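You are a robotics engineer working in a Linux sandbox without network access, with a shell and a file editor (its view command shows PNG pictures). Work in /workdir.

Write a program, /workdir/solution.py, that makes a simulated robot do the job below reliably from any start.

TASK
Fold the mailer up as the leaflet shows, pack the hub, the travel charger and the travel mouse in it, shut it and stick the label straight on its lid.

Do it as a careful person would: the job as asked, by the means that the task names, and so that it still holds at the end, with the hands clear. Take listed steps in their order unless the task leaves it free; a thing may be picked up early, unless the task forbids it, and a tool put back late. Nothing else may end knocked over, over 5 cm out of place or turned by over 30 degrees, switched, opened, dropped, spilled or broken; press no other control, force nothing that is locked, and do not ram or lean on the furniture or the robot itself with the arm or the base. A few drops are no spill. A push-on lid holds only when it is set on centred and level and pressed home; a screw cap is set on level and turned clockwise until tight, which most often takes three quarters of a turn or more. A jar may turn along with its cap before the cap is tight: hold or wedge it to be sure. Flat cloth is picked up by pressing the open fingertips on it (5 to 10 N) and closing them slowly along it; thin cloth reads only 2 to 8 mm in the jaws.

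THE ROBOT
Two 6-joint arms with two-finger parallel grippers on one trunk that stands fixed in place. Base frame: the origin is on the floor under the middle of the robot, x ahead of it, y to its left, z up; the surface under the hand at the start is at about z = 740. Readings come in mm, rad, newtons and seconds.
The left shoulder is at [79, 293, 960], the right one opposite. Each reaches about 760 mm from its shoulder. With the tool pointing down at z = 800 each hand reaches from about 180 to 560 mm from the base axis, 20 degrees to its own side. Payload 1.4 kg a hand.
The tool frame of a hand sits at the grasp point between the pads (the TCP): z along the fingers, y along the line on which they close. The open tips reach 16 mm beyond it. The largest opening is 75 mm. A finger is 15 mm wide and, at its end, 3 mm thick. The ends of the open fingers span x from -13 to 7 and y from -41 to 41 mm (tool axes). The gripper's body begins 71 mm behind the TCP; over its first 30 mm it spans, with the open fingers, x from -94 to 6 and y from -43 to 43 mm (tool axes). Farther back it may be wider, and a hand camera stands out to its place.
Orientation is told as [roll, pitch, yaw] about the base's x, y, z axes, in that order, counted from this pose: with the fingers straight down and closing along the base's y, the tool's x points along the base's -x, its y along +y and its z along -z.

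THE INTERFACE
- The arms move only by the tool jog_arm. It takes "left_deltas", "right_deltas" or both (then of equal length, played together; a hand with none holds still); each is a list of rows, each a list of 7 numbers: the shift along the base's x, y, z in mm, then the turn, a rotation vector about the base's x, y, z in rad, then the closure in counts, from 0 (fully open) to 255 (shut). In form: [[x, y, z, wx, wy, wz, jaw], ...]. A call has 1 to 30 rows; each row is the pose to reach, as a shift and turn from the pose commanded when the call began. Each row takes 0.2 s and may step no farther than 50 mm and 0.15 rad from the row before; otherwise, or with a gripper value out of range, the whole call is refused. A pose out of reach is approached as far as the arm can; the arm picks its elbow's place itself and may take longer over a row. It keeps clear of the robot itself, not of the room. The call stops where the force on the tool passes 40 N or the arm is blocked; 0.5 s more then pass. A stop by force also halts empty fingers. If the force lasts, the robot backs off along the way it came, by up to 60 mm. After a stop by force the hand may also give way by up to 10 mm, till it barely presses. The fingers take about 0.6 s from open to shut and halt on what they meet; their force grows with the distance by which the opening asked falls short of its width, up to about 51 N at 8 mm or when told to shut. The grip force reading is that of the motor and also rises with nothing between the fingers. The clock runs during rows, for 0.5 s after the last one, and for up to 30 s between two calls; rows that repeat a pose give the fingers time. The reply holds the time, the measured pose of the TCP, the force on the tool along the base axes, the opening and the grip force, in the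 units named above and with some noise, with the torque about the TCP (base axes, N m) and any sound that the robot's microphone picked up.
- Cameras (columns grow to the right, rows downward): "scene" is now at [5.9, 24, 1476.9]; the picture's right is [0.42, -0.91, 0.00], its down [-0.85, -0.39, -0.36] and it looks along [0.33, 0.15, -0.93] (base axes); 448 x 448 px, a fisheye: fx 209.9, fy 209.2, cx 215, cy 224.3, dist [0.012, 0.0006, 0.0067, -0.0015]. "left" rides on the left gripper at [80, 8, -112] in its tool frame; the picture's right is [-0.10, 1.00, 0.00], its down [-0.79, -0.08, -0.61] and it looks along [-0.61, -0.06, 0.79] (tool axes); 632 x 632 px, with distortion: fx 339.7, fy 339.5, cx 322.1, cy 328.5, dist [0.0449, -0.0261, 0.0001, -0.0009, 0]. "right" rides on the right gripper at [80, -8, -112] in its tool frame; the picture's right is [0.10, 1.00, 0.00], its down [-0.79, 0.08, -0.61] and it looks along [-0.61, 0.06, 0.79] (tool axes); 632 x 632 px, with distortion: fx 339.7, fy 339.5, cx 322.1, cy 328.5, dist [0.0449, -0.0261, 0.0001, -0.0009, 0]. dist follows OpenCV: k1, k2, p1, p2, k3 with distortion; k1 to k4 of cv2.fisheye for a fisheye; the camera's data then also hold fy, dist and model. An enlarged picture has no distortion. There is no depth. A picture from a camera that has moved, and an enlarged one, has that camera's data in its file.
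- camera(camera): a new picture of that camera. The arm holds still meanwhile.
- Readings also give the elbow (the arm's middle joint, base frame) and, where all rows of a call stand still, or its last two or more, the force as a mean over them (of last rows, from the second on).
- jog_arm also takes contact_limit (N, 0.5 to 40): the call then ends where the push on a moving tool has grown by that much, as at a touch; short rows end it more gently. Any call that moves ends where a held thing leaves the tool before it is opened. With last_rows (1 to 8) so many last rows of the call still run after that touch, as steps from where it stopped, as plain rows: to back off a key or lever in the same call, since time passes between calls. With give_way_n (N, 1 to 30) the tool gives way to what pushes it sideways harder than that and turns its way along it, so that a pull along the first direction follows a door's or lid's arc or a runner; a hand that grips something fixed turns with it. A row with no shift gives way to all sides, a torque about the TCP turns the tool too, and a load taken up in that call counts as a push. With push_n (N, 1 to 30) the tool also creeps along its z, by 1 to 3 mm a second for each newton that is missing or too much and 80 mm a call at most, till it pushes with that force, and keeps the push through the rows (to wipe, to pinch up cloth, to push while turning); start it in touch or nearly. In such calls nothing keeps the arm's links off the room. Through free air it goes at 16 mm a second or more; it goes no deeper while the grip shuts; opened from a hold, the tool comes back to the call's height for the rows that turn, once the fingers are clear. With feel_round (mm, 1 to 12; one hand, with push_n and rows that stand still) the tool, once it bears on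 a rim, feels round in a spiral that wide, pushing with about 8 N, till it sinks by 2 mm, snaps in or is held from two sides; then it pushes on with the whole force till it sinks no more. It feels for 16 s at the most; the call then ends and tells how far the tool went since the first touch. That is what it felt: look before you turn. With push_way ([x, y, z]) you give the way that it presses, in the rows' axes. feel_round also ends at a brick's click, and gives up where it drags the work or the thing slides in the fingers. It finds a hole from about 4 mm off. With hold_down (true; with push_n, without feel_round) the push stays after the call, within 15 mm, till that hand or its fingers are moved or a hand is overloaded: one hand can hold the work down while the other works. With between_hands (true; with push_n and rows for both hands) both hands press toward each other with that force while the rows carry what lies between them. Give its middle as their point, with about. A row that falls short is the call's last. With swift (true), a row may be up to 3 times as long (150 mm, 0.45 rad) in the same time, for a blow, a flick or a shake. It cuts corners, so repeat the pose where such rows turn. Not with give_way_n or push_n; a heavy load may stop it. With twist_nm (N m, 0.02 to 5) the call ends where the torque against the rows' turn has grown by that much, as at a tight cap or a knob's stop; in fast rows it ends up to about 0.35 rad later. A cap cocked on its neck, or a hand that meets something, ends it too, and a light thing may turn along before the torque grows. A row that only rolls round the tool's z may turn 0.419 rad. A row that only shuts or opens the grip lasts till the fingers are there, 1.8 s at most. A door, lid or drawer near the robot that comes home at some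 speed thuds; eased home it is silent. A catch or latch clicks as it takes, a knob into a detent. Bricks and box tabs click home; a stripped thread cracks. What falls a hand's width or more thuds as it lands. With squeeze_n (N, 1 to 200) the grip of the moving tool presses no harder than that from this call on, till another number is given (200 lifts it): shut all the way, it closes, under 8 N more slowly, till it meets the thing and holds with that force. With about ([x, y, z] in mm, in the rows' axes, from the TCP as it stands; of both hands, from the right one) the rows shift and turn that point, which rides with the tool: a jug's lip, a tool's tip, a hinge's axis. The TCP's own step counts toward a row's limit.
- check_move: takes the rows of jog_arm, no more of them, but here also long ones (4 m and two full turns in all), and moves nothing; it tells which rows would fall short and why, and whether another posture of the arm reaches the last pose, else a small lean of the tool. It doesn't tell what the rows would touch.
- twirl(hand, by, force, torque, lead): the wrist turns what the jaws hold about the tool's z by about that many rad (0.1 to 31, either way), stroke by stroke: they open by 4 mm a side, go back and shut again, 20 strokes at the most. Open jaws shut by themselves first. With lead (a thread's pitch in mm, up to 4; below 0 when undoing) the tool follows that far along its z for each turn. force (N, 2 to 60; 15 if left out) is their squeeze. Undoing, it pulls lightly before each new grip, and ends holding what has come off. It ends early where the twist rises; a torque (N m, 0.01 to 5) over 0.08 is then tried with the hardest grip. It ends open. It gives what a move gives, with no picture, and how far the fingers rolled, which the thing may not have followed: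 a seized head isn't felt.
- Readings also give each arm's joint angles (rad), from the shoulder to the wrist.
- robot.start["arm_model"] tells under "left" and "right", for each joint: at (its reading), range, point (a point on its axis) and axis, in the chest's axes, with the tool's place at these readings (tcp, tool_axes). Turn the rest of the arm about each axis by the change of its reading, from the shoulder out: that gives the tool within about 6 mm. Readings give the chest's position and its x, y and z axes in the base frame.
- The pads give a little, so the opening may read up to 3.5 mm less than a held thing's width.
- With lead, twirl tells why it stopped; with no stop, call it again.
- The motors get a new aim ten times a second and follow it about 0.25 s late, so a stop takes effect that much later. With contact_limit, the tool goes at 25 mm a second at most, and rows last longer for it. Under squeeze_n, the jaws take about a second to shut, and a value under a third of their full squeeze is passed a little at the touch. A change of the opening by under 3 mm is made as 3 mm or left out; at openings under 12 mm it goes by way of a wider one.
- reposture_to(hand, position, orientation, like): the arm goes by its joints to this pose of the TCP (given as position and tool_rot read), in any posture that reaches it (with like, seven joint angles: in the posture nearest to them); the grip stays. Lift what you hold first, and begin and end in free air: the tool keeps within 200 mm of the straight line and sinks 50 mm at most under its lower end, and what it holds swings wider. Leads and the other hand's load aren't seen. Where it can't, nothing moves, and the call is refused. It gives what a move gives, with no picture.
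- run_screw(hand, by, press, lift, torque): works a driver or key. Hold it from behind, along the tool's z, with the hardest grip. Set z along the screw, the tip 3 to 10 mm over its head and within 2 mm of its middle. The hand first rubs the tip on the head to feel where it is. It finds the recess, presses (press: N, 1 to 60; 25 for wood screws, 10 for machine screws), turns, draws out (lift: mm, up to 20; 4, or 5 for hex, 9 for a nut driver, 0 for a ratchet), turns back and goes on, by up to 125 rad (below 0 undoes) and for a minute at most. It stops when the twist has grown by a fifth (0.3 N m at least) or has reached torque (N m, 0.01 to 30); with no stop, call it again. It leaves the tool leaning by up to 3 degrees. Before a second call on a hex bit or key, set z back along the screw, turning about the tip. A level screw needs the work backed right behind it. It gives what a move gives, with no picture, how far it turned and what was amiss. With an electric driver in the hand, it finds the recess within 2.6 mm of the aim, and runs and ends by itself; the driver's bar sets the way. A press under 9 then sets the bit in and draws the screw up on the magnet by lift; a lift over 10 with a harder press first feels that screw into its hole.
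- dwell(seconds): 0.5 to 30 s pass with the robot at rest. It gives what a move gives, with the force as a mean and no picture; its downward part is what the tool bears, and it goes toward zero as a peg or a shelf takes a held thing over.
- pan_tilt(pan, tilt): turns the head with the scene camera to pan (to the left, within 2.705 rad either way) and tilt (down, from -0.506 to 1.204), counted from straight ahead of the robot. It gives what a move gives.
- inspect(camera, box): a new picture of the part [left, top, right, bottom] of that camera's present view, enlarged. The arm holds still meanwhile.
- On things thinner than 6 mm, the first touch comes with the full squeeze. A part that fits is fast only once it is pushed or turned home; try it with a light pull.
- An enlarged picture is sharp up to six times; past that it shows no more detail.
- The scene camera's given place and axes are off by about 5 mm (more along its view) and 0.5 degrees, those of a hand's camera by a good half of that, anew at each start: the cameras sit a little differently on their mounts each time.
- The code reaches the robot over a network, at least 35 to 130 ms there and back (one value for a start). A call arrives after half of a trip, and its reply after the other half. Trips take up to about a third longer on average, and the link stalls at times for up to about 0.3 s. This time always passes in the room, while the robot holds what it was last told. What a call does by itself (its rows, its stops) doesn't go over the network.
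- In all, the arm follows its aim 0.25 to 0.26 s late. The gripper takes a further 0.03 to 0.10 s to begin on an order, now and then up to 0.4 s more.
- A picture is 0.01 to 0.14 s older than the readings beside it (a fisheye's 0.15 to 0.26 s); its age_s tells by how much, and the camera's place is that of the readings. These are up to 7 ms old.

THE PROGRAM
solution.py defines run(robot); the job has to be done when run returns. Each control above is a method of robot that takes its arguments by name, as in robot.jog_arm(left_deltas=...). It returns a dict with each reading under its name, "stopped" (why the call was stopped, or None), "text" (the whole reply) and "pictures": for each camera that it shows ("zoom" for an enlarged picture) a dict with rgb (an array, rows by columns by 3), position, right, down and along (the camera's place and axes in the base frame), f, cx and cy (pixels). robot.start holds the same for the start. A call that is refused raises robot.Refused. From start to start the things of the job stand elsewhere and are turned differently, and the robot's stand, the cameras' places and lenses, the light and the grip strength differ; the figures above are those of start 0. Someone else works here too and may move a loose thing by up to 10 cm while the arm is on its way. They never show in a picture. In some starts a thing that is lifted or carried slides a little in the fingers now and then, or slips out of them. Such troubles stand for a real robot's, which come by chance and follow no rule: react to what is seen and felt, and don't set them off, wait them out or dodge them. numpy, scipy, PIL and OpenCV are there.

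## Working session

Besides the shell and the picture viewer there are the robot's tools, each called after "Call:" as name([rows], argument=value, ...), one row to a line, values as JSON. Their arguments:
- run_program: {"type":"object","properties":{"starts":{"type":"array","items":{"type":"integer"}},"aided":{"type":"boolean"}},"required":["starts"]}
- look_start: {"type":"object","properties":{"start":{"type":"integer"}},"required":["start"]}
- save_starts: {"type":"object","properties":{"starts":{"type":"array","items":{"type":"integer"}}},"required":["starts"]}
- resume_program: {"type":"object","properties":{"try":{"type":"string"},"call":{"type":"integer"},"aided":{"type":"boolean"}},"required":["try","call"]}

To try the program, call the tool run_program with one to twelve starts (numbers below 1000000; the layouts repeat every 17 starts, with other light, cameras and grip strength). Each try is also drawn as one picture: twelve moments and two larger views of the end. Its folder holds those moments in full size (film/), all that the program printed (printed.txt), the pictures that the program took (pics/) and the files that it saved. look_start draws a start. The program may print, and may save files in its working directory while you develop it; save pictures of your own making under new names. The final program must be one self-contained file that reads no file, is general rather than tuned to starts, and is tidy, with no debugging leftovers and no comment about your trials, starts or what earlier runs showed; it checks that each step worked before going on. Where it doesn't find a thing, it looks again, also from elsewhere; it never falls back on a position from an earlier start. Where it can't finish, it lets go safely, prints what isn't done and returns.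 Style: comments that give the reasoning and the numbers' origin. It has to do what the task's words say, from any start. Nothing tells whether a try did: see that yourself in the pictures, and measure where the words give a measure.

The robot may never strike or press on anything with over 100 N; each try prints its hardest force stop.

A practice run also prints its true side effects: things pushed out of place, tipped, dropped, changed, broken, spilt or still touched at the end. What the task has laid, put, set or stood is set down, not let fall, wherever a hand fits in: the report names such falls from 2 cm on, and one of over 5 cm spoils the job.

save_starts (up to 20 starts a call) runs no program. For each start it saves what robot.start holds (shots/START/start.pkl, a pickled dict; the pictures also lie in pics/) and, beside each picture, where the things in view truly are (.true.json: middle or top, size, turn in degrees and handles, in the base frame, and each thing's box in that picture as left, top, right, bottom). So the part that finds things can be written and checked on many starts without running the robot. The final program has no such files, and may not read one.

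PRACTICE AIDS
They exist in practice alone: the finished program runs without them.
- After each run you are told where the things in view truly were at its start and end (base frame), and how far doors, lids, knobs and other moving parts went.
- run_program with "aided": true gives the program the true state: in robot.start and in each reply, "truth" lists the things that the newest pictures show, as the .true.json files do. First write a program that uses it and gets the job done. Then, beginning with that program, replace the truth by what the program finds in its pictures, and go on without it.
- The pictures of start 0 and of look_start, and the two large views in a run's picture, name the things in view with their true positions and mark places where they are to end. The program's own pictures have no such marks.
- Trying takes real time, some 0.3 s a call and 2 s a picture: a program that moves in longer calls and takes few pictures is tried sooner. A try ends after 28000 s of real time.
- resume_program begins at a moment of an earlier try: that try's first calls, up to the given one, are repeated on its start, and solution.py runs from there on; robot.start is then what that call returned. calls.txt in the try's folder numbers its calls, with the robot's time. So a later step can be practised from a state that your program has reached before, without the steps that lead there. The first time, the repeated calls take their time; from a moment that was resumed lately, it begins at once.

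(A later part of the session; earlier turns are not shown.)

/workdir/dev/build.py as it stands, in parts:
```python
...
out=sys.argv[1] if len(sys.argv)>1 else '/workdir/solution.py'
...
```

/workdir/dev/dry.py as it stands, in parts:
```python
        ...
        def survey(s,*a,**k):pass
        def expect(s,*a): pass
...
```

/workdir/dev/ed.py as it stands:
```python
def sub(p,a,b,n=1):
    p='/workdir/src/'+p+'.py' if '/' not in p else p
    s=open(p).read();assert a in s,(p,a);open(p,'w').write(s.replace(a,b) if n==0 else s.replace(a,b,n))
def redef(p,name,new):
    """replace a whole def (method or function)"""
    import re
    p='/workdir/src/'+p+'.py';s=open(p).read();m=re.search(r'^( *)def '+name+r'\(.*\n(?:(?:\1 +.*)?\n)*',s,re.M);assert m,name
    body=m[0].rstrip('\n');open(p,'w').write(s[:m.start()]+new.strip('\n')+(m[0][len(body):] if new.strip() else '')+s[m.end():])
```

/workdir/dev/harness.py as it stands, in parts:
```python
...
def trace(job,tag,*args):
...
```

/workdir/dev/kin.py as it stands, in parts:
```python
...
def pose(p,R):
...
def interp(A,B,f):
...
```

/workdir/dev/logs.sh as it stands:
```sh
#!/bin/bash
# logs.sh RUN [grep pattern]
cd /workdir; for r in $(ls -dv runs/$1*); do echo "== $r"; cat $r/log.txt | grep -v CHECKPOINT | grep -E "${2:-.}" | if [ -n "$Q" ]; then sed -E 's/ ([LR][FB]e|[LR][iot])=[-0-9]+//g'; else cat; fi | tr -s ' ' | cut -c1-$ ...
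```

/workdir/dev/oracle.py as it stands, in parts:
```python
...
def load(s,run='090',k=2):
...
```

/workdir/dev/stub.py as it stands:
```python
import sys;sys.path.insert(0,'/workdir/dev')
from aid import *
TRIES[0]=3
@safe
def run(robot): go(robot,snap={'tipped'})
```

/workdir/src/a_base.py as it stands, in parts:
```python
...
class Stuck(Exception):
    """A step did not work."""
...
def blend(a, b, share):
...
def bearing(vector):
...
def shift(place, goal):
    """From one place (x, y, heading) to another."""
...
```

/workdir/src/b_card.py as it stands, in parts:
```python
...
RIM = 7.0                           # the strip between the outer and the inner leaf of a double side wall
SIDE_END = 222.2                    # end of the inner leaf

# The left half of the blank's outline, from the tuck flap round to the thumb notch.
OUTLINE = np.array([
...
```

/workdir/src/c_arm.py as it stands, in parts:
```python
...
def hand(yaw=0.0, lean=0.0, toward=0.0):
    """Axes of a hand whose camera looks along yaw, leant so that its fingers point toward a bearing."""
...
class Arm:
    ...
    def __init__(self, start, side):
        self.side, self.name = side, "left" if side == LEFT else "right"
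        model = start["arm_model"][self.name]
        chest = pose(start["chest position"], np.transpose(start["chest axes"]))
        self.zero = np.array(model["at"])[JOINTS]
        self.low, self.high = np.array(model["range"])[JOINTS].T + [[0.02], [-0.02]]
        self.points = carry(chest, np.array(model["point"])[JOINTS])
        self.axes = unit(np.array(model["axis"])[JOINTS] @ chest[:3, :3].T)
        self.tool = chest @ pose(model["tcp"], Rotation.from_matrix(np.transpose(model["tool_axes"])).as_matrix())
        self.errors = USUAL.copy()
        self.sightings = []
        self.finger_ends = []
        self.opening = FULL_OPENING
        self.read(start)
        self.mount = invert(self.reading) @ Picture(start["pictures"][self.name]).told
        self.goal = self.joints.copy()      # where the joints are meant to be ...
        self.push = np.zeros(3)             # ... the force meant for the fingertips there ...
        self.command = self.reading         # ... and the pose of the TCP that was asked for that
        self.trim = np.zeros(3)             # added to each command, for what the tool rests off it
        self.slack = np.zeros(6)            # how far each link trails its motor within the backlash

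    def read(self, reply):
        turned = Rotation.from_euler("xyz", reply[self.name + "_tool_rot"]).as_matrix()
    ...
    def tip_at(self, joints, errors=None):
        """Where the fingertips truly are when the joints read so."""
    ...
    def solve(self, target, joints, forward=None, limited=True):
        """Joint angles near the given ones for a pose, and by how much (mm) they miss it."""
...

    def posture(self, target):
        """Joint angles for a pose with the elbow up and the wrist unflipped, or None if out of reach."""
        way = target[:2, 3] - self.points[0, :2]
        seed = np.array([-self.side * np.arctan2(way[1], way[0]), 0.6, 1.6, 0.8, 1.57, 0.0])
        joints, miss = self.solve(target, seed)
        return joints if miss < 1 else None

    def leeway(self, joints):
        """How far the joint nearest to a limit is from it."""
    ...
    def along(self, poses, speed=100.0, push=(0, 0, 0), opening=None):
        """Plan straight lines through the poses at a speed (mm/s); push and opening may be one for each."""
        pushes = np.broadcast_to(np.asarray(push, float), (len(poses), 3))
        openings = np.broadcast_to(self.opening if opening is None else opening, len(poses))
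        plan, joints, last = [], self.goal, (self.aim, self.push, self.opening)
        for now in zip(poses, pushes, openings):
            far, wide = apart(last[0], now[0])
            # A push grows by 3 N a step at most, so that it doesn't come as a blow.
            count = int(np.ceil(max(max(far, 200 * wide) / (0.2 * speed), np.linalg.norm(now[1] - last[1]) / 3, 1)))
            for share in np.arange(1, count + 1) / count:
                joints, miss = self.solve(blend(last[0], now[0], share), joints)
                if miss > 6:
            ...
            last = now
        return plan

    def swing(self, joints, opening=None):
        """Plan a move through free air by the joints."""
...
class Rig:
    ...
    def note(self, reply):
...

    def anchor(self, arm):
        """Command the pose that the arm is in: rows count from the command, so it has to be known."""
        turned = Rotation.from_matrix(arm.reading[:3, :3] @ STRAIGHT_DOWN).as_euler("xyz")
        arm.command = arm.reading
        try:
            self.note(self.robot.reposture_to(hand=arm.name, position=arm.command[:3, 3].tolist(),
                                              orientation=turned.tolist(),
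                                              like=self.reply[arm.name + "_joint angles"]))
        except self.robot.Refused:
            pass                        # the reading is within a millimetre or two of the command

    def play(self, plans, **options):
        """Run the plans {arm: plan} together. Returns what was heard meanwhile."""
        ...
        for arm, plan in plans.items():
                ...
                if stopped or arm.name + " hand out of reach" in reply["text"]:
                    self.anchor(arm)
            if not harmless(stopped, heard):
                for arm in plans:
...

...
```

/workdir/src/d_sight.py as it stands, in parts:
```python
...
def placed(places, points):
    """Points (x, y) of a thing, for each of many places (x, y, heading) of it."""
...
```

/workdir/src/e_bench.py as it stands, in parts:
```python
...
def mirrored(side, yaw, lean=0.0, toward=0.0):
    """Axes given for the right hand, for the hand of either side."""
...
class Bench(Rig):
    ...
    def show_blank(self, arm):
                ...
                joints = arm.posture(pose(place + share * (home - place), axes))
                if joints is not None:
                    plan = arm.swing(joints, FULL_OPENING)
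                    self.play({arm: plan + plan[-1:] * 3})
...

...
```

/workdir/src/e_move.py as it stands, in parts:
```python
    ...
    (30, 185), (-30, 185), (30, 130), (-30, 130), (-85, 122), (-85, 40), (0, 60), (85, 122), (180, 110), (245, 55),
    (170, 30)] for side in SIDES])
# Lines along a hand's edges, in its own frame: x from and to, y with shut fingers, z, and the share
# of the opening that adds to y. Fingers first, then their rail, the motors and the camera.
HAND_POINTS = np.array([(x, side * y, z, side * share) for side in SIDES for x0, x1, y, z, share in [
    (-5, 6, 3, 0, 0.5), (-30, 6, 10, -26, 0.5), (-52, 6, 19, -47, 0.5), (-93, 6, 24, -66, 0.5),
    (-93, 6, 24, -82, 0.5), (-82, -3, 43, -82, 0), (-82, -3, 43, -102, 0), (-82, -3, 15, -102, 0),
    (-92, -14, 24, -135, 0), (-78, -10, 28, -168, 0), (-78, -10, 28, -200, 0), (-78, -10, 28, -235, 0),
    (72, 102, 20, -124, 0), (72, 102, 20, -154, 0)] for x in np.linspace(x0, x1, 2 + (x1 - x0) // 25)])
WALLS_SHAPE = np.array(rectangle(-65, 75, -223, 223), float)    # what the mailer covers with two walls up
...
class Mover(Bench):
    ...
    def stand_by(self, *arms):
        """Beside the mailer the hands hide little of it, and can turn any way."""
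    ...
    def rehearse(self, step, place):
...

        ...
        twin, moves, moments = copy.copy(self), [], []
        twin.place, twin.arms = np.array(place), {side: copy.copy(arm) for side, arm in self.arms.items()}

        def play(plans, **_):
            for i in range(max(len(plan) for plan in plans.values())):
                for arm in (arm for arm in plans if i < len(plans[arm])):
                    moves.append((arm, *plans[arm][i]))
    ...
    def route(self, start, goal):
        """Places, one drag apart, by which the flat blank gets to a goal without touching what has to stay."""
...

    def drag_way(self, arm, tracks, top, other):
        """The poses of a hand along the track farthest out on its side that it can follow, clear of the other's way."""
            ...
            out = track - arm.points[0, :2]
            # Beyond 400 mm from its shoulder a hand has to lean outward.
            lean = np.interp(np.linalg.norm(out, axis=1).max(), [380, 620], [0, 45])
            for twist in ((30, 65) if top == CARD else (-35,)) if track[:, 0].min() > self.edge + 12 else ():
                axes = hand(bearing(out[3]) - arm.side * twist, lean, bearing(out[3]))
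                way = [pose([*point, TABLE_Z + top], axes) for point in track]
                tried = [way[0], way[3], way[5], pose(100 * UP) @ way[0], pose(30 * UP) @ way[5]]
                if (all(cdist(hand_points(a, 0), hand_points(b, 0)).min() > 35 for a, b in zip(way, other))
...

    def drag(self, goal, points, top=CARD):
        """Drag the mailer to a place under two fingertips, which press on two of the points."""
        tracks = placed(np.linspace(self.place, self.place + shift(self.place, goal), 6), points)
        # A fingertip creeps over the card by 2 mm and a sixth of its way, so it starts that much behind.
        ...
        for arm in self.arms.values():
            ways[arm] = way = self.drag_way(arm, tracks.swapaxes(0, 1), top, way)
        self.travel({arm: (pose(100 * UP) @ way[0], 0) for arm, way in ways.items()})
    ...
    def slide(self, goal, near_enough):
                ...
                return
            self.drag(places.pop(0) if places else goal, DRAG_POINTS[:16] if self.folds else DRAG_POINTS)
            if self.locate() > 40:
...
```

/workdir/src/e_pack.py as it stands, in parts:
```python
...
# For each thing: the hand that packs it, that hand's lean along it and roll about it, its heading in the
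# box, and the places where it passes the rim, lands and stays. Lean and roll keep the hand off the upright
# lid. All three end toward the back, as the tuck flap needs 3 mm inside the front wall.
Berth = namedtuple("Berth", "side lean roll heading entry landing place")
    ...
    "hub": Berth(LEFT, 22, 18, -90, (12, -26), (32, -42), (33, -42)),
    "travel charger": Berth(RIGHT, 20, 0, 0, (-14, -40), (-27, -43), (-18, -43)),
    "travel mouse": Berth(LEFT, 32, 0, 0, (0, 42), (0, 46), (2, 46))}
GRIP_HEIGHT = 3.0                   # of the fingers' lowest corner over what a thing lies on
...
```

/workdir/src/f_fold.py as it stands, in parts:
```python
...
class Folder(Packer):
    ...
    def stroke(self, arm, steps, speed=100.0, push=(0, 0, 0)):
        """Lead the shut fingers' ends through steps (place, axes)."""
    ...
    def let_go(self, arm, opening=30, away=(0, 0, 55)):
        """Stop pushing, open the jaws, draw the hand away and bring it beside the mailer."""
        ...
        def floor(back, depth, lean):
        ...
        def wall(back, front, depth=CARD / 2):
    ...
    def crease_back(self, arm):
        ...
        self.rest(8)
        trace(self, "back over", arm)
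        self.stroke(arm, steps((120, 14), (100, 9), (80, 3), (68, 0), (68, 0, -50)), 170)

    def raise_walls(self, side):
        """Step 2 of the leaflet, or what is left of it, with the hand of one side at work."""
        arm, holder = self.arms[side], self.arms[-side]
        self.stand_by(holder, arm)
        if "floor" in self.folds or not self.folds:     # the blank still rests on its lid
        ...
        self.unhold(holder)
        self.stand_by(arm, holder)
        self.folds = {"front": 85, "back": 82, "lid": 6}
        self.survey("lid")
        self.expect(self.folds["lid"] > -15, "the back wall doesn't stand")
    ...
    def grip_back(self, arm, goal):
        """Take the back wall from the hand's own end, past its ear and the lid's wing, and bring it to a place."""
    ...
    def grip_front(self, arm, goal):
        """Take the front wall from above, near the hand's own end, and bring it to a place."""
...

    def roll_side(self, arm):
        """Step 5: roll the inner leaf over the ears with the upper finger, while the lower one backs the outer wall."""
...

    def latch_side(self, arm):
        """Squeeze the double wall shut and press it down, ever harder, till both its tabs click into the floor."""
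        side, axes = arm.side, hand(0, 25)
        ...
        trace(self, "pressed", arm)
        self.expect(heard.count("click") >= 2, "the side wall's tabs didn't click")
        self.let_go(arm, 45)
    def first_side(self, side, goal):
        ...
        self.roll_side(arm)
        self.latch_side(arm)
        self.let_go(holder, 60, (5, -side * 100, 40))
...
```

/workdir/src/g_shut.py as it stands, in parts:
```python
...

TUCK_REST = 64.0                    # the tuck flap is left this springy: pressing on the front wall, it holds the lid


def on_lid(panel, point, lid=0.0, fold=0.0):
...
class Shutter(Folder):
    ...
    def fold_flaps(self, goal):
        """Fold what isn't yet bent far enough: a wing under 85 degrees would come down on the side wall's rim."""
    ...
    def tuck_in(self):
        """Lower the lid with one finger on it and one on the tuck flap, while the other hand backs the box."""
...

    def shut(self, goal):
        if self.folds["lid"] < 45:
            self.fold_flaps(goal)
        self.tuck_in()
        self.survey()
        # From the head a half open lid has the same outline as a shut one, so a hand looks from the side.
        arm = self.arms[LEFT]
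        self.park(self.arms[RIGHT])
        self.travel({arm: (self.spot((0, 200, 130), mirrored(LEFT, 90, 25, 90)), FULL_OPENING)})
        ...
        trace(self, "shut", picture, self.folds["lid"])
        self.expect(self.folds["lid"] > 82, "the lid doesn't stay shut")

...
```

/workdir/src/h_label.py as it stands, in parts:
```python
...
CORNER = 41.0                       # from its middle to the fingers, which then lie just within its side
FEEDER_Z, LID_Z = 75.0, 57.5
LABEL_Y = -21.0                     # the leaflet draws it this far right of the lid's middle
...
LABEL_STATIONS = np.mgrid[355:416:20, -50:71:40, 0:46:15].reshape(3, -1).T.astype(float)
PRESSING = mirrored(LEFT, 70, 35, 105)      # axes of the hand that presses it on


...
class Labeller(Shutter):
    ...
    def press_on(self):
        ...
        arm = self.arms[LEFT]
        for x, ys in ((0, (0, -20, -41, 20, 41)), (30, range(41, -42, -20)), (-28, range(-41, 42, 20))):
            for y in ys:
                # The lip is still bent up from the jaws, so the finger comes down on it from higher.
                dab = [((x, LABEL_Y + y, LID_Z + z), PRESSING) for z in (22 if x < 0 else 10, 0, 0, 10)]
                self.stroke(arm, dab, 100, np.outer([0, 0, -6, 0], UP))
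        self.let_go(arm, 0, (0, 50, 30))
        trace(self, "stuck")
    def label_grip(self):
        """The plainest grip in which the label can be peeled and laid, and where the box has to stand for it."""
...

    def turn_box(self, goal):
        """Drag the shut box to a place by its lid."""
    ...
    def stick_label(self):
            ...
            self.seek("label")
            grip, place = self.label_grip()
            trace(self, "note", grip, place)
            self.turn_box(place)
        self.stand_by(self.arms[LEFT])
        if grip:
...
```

```bash
cd /workdir/dev && cat > t64.py <<'EOF'
from oracle import *
for run,ss in (('102',[102,103,104,105,106,108,109,110,111,114,115,116]),('098',[73,80]),('090',[61,66,67])):
  for s in ss:
    j=load(s,run,1);o=f'{s} L{s%17}'
    for goal in j.route(j.place,j.stations.opening)+[j.stations.walls]:
        points=DRAG_POINTS[:16] if goal is j.stations.walls else DRAG_POINTS
        tracks = placed(np.linspace(j.place, j.place + shift(j.place, goal), 6), points)
        tracks += (tracks - tracks.mean(0)) * (0.17 + 2 / (np.linalg.norm(tracks[5] - tracks[0], axis=1)[:, None] + 1))
        way=[];o+=' |'
        for arm in j.arms.values():
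            try: way=j.drag_way(arm,tracks.swapaxes(0,1),CARD,way)
            except Stuck: o+=' STUCK';continue
            Q=np.array([arm.posture(w) for w in way]);o+=f' {Q[:,2].max()*57.3:.0f}/{np.degrees(np.arccos(-way[0][2,2])):.0f}>{np.degrees(np.arccos(-way[5][2,2])):.0f}'
        j.place=goal
    print(o)
EOF
python t64.py
```

```text
102 L0 | 128/0>0 131/16>16 | 133/0>0 121/6>6 | 128/0>0 138/8>8 | 128/0>0 142/3>3 | 132/0>0 137/0>0
103 L1 | 117/0>0 106/0>0 | 125/0>0 133/5>5 | 125/0>0 126/0>0
104 L2 | 127/20>20 126/0>0 | 136/8>8 124/0>0 | 139/4>4 123/0>0 | 134/0>0 137/0>0
105 L3 | 132/0>0 135/0>0 | 132/0>0 135/0>0
106 L4 | 102/0>0 108/0>0 | 129/7>7 125/0>0 | 119/0>0 124/0>0
108 L6 | 92/29>29 103/9>9 | 139/27>27 114/0>0 | 144/19>19 140/0>0 | 121/1>1 128/0>0
109 L7 | 137/11>11 123/0>0 | 122/0>0 124/0>0
110 L8 | 115/16>16 127/10>10 | 118/11>11 136/2>2 | 112/7>7 136/1>1 | 135/0>0 135/0>0
111 L9 | 93/19>19 119/0>0 | 166/44>44 139/0>0 | 131/0>0 141/2>2
114 L12 | 131/14>14 130/0>0 | 134/0>0 150/0>0 | 135/2>2 152/0>0
115 L13 | 126/0>0 162/28>28 | 127/0>0 125/0>0
116 L14 | 162/23>23 136/0>0 | 129/0>0 138/0>0Traceback (most recent call last):
  File "/workdir/dev/t64.py", line 5, in <module>
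    for goal in j.route(j.place,j.stations.opening)+[j.stations.walls]:
                                ^^^^^^^^^^^^^^^^^^
AttributeError: 'tuple' object has no attribute 'opening'
```

```bash
cd /workdir && rm -rf old/src_ctx15 && cp -r src old/src_ctx15 && cd dev && cat > p1.py <<'EOF'
from ed import *
# --- reach tolerance
sub('c_arm','''        self.slack = np.zeros(6)            # how far each link trails its motor within the backlash
''','''        self.slack = np.zeros(6)            # how far each link trails its motor within the backlash
        self.give = 45.0                    # the miss (13 degrees) up to which a pose is taken less turned than asked
''')
sub('c_arm','''    def posture(self, target):''','''    def reach(self, target, joints):
        """The same for a move: where the pose lies a little past a joint's limit, at least its place is kept."""
        joints, miss = self.solve(target, joints)
        for _ in range(2):
            if 1 < miss < self.give:
                joints, miss = self.solve(pose(target[:3, 3], self.tip_at(joints)[:3, :3]), joints)
        return joints, miss

    def posture(self, target):''')
sub('c_arm','joints, miss = self.solve(target, seed)','joints, miss = self.reach(target, seed)')
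sub('c_arm','joints, miss = self.solve(blend(','joints, miss = self.reach(blend(')
sub('e_bench','''                if joints is not None:
                    plan = arm.swing(joints, FULL_OPENING)''','''                if joints is not None and arm.leeway(joints) > 0.01:
                    plan = arm.swing(joints, FULL_OPENING)''')
sub('e_move','''side, arm in self.arms.items()}

        def play''','''side, arm in self.arms.items()}
        for arm in twin.arms.values():
            arm.give = 0.0              # that is kept for when the mailer lies a little off the place

        def play''')
# --- clicks heard while anchoring
redef('c_arm','anchor','''
    def anchor(self, arm):
        """Command the pose that the arm is in, as rows count from the command. Returns what was heard meanwhile."""
        turned = Rotation.from_matrix(arm.reading[:3, :3] @ STRAIGHT_DOWN).as_euler("xyz")
        arm.command = arm.reading
        try:
            return self.note(self.robot.reposture_to(hand=arm.name, position=arm.command[:3, 3].tolist(),
                                                     orientation=turned.tolist(),
                                                     like=self.reply[arm.name + "_joint angles"]))["text"]
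        except self.robot.Refused:
            return ""                   # the reading is within a millimetre or two of the command
''')
sub('c_arm','''                    self.anchor(arm)
''','''                    heard += self.anchor(arm)
''')
sub('f_fold','''    def roll_side(self, arm):''','''    def stands(self, side):
        """Whether a side wall was last seen upright by itself; one that hasn't latched springs back to 70 degrees."""
        return self.folds.get(("outer", side), 0) > 86

    def roll_side(self, arm):''')
sub('f_fold','''    def latch_side(self, arm):
        """Squeeze the double wall shut and press it down, ever harder, till both its tabs click into the floor."""''',
'''    def latch_side(self, arm, stood):
        """Squeeze the double wall shut and press it down, ever harder, till both its tabs click into the floor.

        If it already stood by itself, they may be in and stay silent."""''')
sub('f_fold','self.expect(heard.count("click") >= 2, "the side','self.expect(stood or heard.count("click") >= 2, "the side')
sub('f_fold','''        arm, holder = self.arms[side], self.arms[-side]
        self.grip_back(holder, goal)''','''        arm, holder, stood = self.arms[side], self.arms[-side], self.stands(side)
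        self.grip_back(holder, goal)''')
sub('f_fold','''        arm, holder = self.arms[side], self.arms[-side]
        self.grip_front(holder, goal)''','''        arm, holder, stood = self.arms[side], self.arms[-side], self.stands(side)
        self.grip_front(holder, goal)''')
sub('f_fold','self.latch_side(arm)','self.latch_side(arm, stood)',0)
# --- state after the back crease
sub('f_fold','''        trace(self, "back over", arm)
''','''        trace(self, "back over", arm)
        self.folds = {"front": 85, "back": 82, "lid": 6}
''')
sub('f_fold','''        self.stand_by(arm, holder)
        self.folds = {"front": 85, "back": 82, "lid": 6}
''','''        self.stand_by(arm, holder)
''')
# --- drags
sub('e_move','''            # Beyond 400 mm from its shoulder a hand has to lean outward.
            lean = np.interp(np.linalg.norm(out, axis=1).max(), [380, 620], [0, 45])
            for twist in ((30, 65) if top == CARD else (-35,)) if track[:, 0].min() > self.edge + 12 else ():
                axes = hand(bearing(out[3]) - arm.side * twist, lean, bearing(out[3]))
                way = [pose([*point, TABLE_Z + top], axes) for point in track]
''','''            # Beyond 400 mm from its shoulder a hand has to lean outward; nearer, that would fold the arm up.
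            leans = np.interp(np.linalg.norm(out, axis=1), [380, 620], [handle.lean, 45])
            for twist in handle.twists if track[:, 0].min() > self.edge + 12 else ():
                # Leant fingers stand on a corner, 6 mm from their middle.
                way = [pose([*point, TABLE_Z + handle.top + 6 * sin(lean)],
                            hand(bearing(out[3]) - arm.side * twist, lean, bearing(out[3])))
                       for point, lean in zip(track, leans)]
''')
sub('e_move','def drag_way(self, arm, tracks, top, other):','def drag_way(self, arm, tracks, handle, other):')
sub('e_move','''    def drag(self, goal, points, top=CARD):
        """Drag the mailer to a place under two fingertips, which press on two of the points."""
        tracks = placed(np.linspace(self.place, self.place + shift(self.place, goal), 6), points)''',
'''    def drag(self, goal, handle):
        """Drag the mailer to a place under two fingertips, which press on two of the handle's points."""
        tracks = placed(np.linspace(self.place, self.place + shift(self.place, goal), 6), handle.points)''')
sub('e_move','tracks.swapaxes(0, 1), top, way)','tracks.swapaxes(0, 1), handle, way)')
sub('e_move','DRAG_POINTS[:16] if self.folds else DRAG_POINTS','BENT_BLANK if self.folds else FLAT_BLANK')
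sub('e_move','''    (170, 30)] for side in SIDES])
''','''    (170, 30)] for side in SIDES])
# What the mailer is dragged by: points, their height, the hands' twists off the line from their shoulders, and their
# least lean. On the shut box the hands are so near each other that they lean apart, or the wrists would meet.
Handle = namedtuple("Handle", "points top twists lean")
FLAT_BLANK = Handle(DRAG_POINTS, CARD, (30, 65), 0)
BENT_BLANK = Handle(DRAG_POINTS[:16], CARD, (30, 65), 0)
SHUT_BOX = Handle(np.array([(0, 80), (0, -80)]), LID_Z, (-35,), 15)
''')
sub('b_card','''SIDE_END = 222.2                    # end of the inner leaf
''','''SIDE_END = 222.2                    # end of the inner leaf
LID_Z = 57.5                        # height of the shut box
''')
sub('h_label','FEEDER_Z, LID_Z = 75.0, 57.5','FEEDER_Z = 75.0                     # its height on the feeder')
redef('h_label','turn_box','''
    def turn_box(self):
        """Drag the shut box by its lid till the label can be laid on it. Returns the grip for that."""
        for _ in range(5):
            grip, place = self.label_grip()
            trace(self, "note", grip, place)
            if np.all(abs(shift(self.place, place)) < [10, 12, 4]):
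                return grip
            self.drag(place, SHUT_BOX)
            self.survey()
        raise Stuck("the box doesn't slide to where the label can be laid on it")
''')
sub('h_label','''            grip, place = self.label_grip()
            trace(self, "note", grip, place)
            self.turn_box(place)
''','''            grip = self.turn_box()
''')
# --- berths
sub('e_pack','''# box, and the places where it passes the rim, lands and stays. Lean and roll keep the hand off the upright
# lid. All three end toward the back, as the tuck flap needs 3 mm inside the front wall.''',
'''# box, and the places where it passes the rim, lands and is pushed to. Lean and roll keep the hand off the
# upright lid. The tuck flap needs 8 mm inside the front wall, and there are only 12 behind hub and charger
# and 15 behind the mouse; so these are pushed up against the back wall, with a few mm to spare for errors.''')
sub('e_pack','(-27, -43), (-18, -43)','(-27, -43), (-6, -43)')
sub('e_pack','(0, 46), (2, 46)','(0, 46), (10, 46)')
# --- lid check and remedy
sub('h_label','''PRESSING = mirrored(LEFT, 70, 35, 105)      # axes of the hand that presses it on
''','')
sub('g_shut','''it holds the lid
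''','''it holds the lid
PRESSING = mirrored(LEFT, 70, 35, 105)      # axes of the left hand when it presses on the shut lid
''')
sub('g_shut','''    def shut(self, goal):
        if self.folds["lid"] < 45:
            self.fold_flaps(goal)
        self.tuck_in()
''','''    def dab(self, x, y, force, height):
        """Press once on a point of the lid, coming down from a height over it."""
        steps = [((x, y, LID_Z + z), PRESSING) for z in (height, 0, 0, height)]
        self.stroke(self.arms[LEFT], steps, 100, np.outer([0, 0, -force, 0], UP))

    def shut(self, goal):
        if self.folds["lid"] < 45:
            self.fold_flaps(goal)
        if self.folds["lid"] < 75:
            self.tuck_in()
        else:                           # the flap is in but has stuck on its way; it slips on when pressed in turns
            self.stand_by(self.arms[LEFT])
            for y in (45, -45, 0) * 2:
                self.dab(-42, y, 10, 30)
            self.let_go(self.arms[LEFT], 0, (0, 50, 30))
            self.folds = {**self.folds, "lid": 90}
''')
sub('g_shut','self.folds["lid"] > 82','self.folds["lid"] > 86')
sub('h_label','''        arm = self.arms[LEFT]
        for x, ys in''','''        for x, ys in''')
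sub('h_label','''                dab = [((x, LABEL_Y + y, LID_Z + z), PRESSING) for z in (22 if x < 0 else 10, 0, 0, 10)]
                self.stroke(arm, dab, 100, np.outer([0, 0, -6, 0], UP))
        self.let_go(arm, 0, (0, 50, 30))''','''                self.dab(x, LABEL_Y + y, 6, 22 if x < 0 else 10)
        self.let_go(self.arms[LEFT], 0, (0, 50, 30))''')
EOF
python p1.py && cd .. && python dev/build.py /tmp/s.py && cp dev/stub.py solution.py
grep -n "survey.*o:" runs/102_start108/log.txt | cut -c1-200; grep -hn "survey.*[LR]o:" runs/0[89]*/log.txt | cut -c1-200 | head; grep -n "def fit_mailer" -A32 src/d_sight.py
```

```text
/tmp/s.py 2353 lines; 0 long; unused: ['run']
175:def fit_mailer(picture, brown, place, folds, loose):
176-    """The place, and the angles of the loose panels, with which the mailer's silhouette covers the brown.
177-
178-    Also returns the share of it that does."""
179-    def state(x):
180-        turned = {name: folds.get(name, 0) + by for name, by in zip(loose, x[3:])}
181-        return place + x[:3] * [1, 1, 0.4], {**folds, **turned}
182-
183-    def score(x):
184-        # A panel whose angle doesn't show keeps the one expected.
185-        return brown[silhouette(picture, *state(x)) > 0].sum() - 2 * abs(x[3:]).sum()
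186-    ways = np.eye(3 + len(loose))
187-    x = climb(score, np.r_[ways, -np.diff(ways[3:], axis=0)])       # next panels may turn against each other
188-    covered = brown[silhouette(picture, *state(x)) > 0]
189-    return *state(x), np.sum(covered > 0) / max(np.sum(covered != 0), 0.3 * len(covered), 1)
```

```bash
cd /workdir && dev/logs.sh 102_start108 . | sed -n '/--- 5/,$p' | cut -c1-250 | tail -42; grep -h -A2 "tabs didn't" runs/090*/log.txt | cut -c1-250
```

```text
[345] roll: box 399,-6,741 h-25 B~89 F=90 LBe=90 LFe=90 Li=45 Lo=90 Lt=99 RFe=90 Ri=98 Ro=90 Rt=81 | l off [ 0.4 -1. -0.3] F [-1 2 2] g36.3
 # 349 stopped in row 5 (left hand): the held thing left the tool; the commanded pose is now the measured one
 # 350 heard: click, click
 # 350 stopped (left hand): the held thing left the tool; the commanded pose is now the measured one
[353] squeezed: box 405,-15,742 h-26 B=89 F=90 LBe=90 LFe=90 Li=99 Lo=90 Lt=81 Lw=-1 Rt=81 | l off [ 2.4 -3.7 1.7] F [ 1 -1 6] g14.5
[354] down: box 407,-24,741 h-27 B=89 F=90 LBe=90 LFe=90 Li=98 Lo=90 Lt=82 Lw=-1 Rt=81 | l off [ -0.6 -10.4 -6.7] F [-2 4 11] g25.1
[356] squeezed: box 411,-20,742 h-27 B=89 F=90 LBe=90 LFe=90 Li=98 Lo=90 Lt=83 Lw=-1 Rt=81 | l off [ 0.3 -4.7 -0.8] F [0 2 6] g14.2
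[357] down: box 411,-22,741 h-27 B=89 F=90 LBe=90 LFe=90 Li=98 Lo=90 Lt=83 Lw=-1 Rt=81 | l off [ 0.5 -7.1 -2.7] F [-1 1 18] g23.2
[359] squeezed: box 411,-20,742 h-27 B=89 F=90 LBe=90 LFe=90 Li=96 Lo=90 Lt=84 Lw=-1 Rt=81 | l off [ 0.4 -3.8 -0.2] F [-1 3 5] g14.5
[360] down: box 411,-26,741 h-27 B=90 F=90 LBe=90 LFe=90 Li=93 Lo=90 Lt=87 Lw=-1 Rt=81 | l off [ 0.3 -9.5 -3.4] F [-3 3 27] g22.3
[362] pressed: box 407,-14,741 h-28 B~89 F=89 LBe=90 LFe=90 Li=92 Lo=90 Lt=87 Lw=-1 Rt=81 lid=5 | l off [ 1. -1.1 -1.5] F [ 0 -1 -1] g45.4
[365] trouble the side wall's tabs didn't click: box 407,-14,741 h-28 B~89 F=89 LBe=90 LFe=90 Li=92 Lo=90 Lt=87 Lw=-1 Rt=81 lid=5 | l off [ 1. -1.1 -1.5] F [ 0 -1 -1] g45.4 | r off [-0.5 1.3 -0.7] F [1 1 0] g30.4
[371] survey [401.5 -17.5 -28.4] err[ 2.2 -0.3 -0.5] 0.99 lid:10 Louter:90 | box 407,-14,741 h-28 B~89 F~89 RBe=90 RFe=90 Ri=98 Ro=90 Rt=81
[376] survey [403. -18.5 -28.2] err[ 1.7 -0.3 -0.3] 0.99 lid:10 | box 409,-15,741 h-28 B=90 F=90 LFe=90 RBe=90 RFe=90 Ri=98 Ro=90 Rt=81 lid=5
[379] survey [396.5 -11. -25.8] err[2.3 0.2 0.1] 0.99 lid:10 | box 402,-8,742 h-26 B=90 F=90 LFe=90 RBe=90 RFe=90 Ri=98 Ro=90 Rt=81 lid=5
[379] front gripped: box 402,-8,742 h-26 B=90 F=90 LFe=90 RBe=90 RFe=90 Ri=98 Ro=90 Rt=81 lid=5 | r off [ 0.6 -1. -1.4] F [0 2 9] g2.4
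[381] roll: box 402,-7,742 h-26 B~89 F=90 LBe=90 LFe=90 Li=92 Lo=90 Lt=87 RFe=90 Ri=98 Ro=90 Rt=81 | l off [-0.6 -1.2 -0.9] F [-2 2 0] g39.0
[386] squeezed: box 408,-18,742 h-27 B=90 F=90 LBe=90 LFe=90 Li=93 Lo=90 Lt=88 Lw=-1 Rt=81 | l off [ 2.1 -5.9 -0. ] F [-2 2 3] g14.8
[387] down: box 412,-25,742 h-28 B=90 F=89 LBe=90 LFe=90 Li=92 Lo=90 Lt=88 Lw=-1 Rt=81 | l off [ 0.4 -9.6 -5.8] F [ 3 2 12] g24.6
[389] squeezed: box 414,-21,741 h-28 B=90 F=89 LBe=90 LFe=90 Li=93 Lo=90 Lt=88 Lw=-1 Rt=81 | l off [-0.4 -4.2 -0.3] F [1 1 5] g14.5
[390] down: box 415,-24,741 h-27 B=90 F=89 LBe=90 LFe=90 Li=92 Lo=90 Lt=88 Lw=-1 Rt=81 | l off [ 0.3 -7. -2.6] F [-2 2 19] g22.9
[392] squeezed: box 412,-20,742 h-28 B=90 F=89 LBe=90 LFe=90 Li=92 Lo=90 Lt=88 Lw=-1 Rt=81 | l off [ 0.4 -3.5 0.4] F [-1 3 5] g14.7
[393] down: box 412,-27,741 h-27 B=90 F=89 LBe=90 LFe=90 Li=90 Lo=90 Lt=90 Lw=-1 Rt=81 | l off [ 1.3 -10.1 -3.1] F [-4 4 27] g22.2
[395] pressed: box 410,-15,741 h-29 B~89 F=89 LBe=90 LFe=90 Li=90 Lo=90 Lt=90 Lw=-1 Rt=81 lid=5 | l off [ 2.1 -1.4 -1.1] F [ 3 -2 -2] g45.4
[398] trouble the side wall's tabs didn't click: box 410,-15,741 h-29 B~89 F=89 LBe=90 LFe=90 Li=90 Lo=90 Lt=90 Lw=-1 Rt=81 lid=5 | l off [ 2.1 -1.4 -1.1] F [ 3 -2 -2] g45.4 | r off [-1.1 1. 1.1] F [-2 0 0] g30.4
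[404] survey [404. -18. -29.4] err[ 1.7 0.2 -0.5] 0.98 lid:10 Louter:92 | box 410,-15,741 h-29 B~90 F~89 RBe=90 RFe=90 Ri=98 Ro=90 Rt=81
[410] survey [405. -19.5 -29.4] err[ 1.7 -0.3 -0.5] 0.98 lid:10 | box 411,-16,742 h-29 B=90 F=90 LFe=90 RBe=90 RFe=90 Ri=98 Ro=90 Rt=81 lid=5
[413] survey [396.5 -9. -25.4] err[ 2.3 1.2 -0.5] 0.99 lid:10 | box 402,-7,742 h-25 B=90 F=90 LFe=90 RBe=90 RFe=90 Ri=98 Ro=90 Rt=81 lid=5
[413] front gripped: box 402,-7,742 h-25 B=90 F=90 LFe=90 RBe=90 RFe=90 Ri=98 Ro=90 Rt=81 lid=5 | r off [-0.7 0.5 -2.5] F [1 1 7] g2.5
[415] roll: box 402,-7,742 h-25 B~89 F=90 LBe=90 LFe=90 Li=90 Lo=90 Lt=90 RFe=90 Ri=98 Ro=90 Rt=81 | l off [-1. -1.5 -0.9] F [-2 2 1] g39.0
[420] squeezed: box 409,-18,742 h-27 B=90 F=90 LBe=90 LFe=90 Li=91 Lo=90 Lt=90 Lw=-1 Rt=81 | l off [ 3.1 -6.4 0.2] F [-2 2 3] g14.5
[421] down: box 412,-22,741 h-28 B=90 F=89 LBe=90 LFe=90 Li=91 Lo=90 Lt=90 Lw=-1 Rt=81 | l off [ 0.3 -8.2 -5.9] F [-1 5 12] g24.8
[423] squeezed: box 412,-20,742 h-27 B=90 F=89 LBe=90 LFe=90 Li=91 Lo=90 Lt=90 Lw=-1 Rt=81 | l off [ 0.5 -5.8 -0.6] F [0 1 6] g14.4
[424] down: box 412,-20,741 h-27 B=90 F=89 LBe=90 LFe=90 Li=90 Lo=90 Lt=90 Lw=-1 Rt=81 | l off [ 0.3 -6.8 -2.5] F [-3 3 19] g23.2
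[426] squeezed: box 410,-17,742 h-27 B=90 F=89 LBe=90 LFe=90 Li=91 Lo=90 Lt=89 Lw=-1 Rt=81 | l off [ 1.7 -3.2 0.3] F [1 2 6] g14.5
[427] down: box 410,-22,741 h-27 B=90 F=89 LBe=90 LFe=90 Li=88 Lo=90 Lt=92 Lw=-1 Rt=81 | l off [ 2.3 -9.2 -3.2] F [-6 4 26] g22.2
[429] pressed: box 410,-17,741 h-27 B~89 F=89 LBe=90 LFe=90 Li=89 Lo=90 Lt=91 Lw=-1 Rt=81 lid=6 | l off [ 2.1 -0.5 -1.2] F [ 2 -1 -1] g45.8
EXC Stuck("the side wall's tabs didn't click") [('sol', 5), ('har', 147), ('e_m', 123), ('i_j', 97), ('f_f', 379), ('f_f', 349), ('e_m', 200)]
[432] exc: box 410,-17,741 h-27 B~89 F=89 LBe=90 LFe=90 Li=89 Lo=90 Lt=91 Lw=-1 Rt=81 lid=6
[432] exc: box 410,-17,741 h-27 B~89 F=89 LBe=90 LFe=90 Li=89 Lo=90 Lt=91 Lw=-1 Rt=81 lid=6 | l off [ 2.1 -0.5 -1.2] F [ 2 -1 -1] g45.8 | r off [-0.8 2.3 0.6] F [-2 0 -1] g30.4
[array([ -5.9, 101.6, 72.7]), array([ 48.6, -206.7, 110.6])]
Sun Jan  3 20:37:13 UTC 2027
[426] trouble the side wall's tabs didn't click: box 353,-101,743 h-5 TILT 1 B=86 F~76 RBe=88 RFe=8 Rw=22 lid=5 | l off [ 3.7  2.4 -2.5] F [2 2 8] g2.3 | r off [ 0.9  1.6 -2.3] F [ 2  2 -1] g43.5
[433] survey [ 344.5 -101.    -3.8] err[ 0.2 -0.4 -0.5] 0.98 lid:4 Router:-30 | box 352,-101,741 h-4 B~81 F=76 RBe=88 RFe=8 Rt=35 Rw=22 lid=5
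[440] trouble the left hand can't reach [408. -27. 782.]: box 349,-110,742 h-5 B=82 F=76 LFe=-16 lid=6 | l off [-1.2  0.6 -2.4] F [2 0 0] g2.3 | r off [ 1.2  1.2 -1.2] F [ 0  0 -1] g74.5
```

```bash
cd /workdir && diff -rq src old/src_ctx15; cat solution.py; python dev/build.py /tmp/s.py && cd dev && cat > t64.py <<'EOF'
from oracle import *
for s in [102,108,111,114,115,116]:
    j=load(s,'102',1);o=f'{s} L{s%17}'
    for a in j.arms.values(): a.give=45.
    for goal in j.route(j.place,j.stations.opening)+[j.stations.walls]:
        H=BENT_BLANK if goal is j.stations.walls else FLAT_BLANK
        tracks = placed(np.linspace(j.place, j.place + shift(j.place, goal), 6), H.points)
        tracks += (tracks - tracks.mean(0)) * (0.17 + 2 / (np.linalg.norm(tracks[5] - tracks[0], axis=1)[:, None] + 1))
        way=[];o+=' |'
        for arm in j.arms.values():
            try: way=j.drag_way(arm,tracks.swapaxes(0,1),H,way)
            except Stuck: o+=' STUCK';continue
            Q=np.array([arm.posture(w) for w in way]);o+=f' {Q[:,2].max()*57.3:.0f}/{np.degrees(np.arccos(-way[0][2,2])):.0f}>{np.degrees(np.arccos(-way[5][2,2])):.0f}'
        j.place=goal
    print(o)
EOF
python t64.py
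```

```text
Files src/b_card.py and old/src_ctx15/b_card.py differ
Files src/c_arm.py and old/src_ctx15/c_arm.py differ
Files src/e_bench.py and old/src_ctx15/e_bench.py differ
Files src/e_move.py and old/src_ctx15/e_move.py differ
Files src/e_pack.py and old/src_ctx15/e_pack.py differ
Files src/f_fold.py and old/src_ctx15/f_fold.py differ
Files src/g_shut.py and old/src_ctx15/g_shut.py differ
Files src/h_label.py and old/src_ctx15/h_label.py differ
import sys;sys.path.insert(0,'/workdir/dev')
from aid import *
TRIES[0]=3
@safe
def run(robot): go(robot,snap={'tipped'})
/tmp/s.py 2353 lines; 0 long; unused: ['run']
102 L0 | 128/0>0 112/16>0 | 133/0>0 114/6>0 | 128/0>0 130/8>0 | 128/0>0 139/3>0 | 132/0>0 137/0>0
108 L6 | 83/29>24 92/9>2 | 106/27>0 114/0>0 | 122/19>0 140/0>0 | 120/0>1 128/0>0
111 L9 | 87/19>15 119/0>0 | 136/31>0 139/0>0 | 131/0>0 139/0>2
114 L12 | 114/14>0 130/0>0 | 134/0>0 150/0>0 | 133/0>2 152/0>0
115 L13 | 126/0>0 128/28>0 | 127/0>0 125/0>0
116 L14 | 133/23>0 136/0>0 | 129/0>0 138/0>0
```

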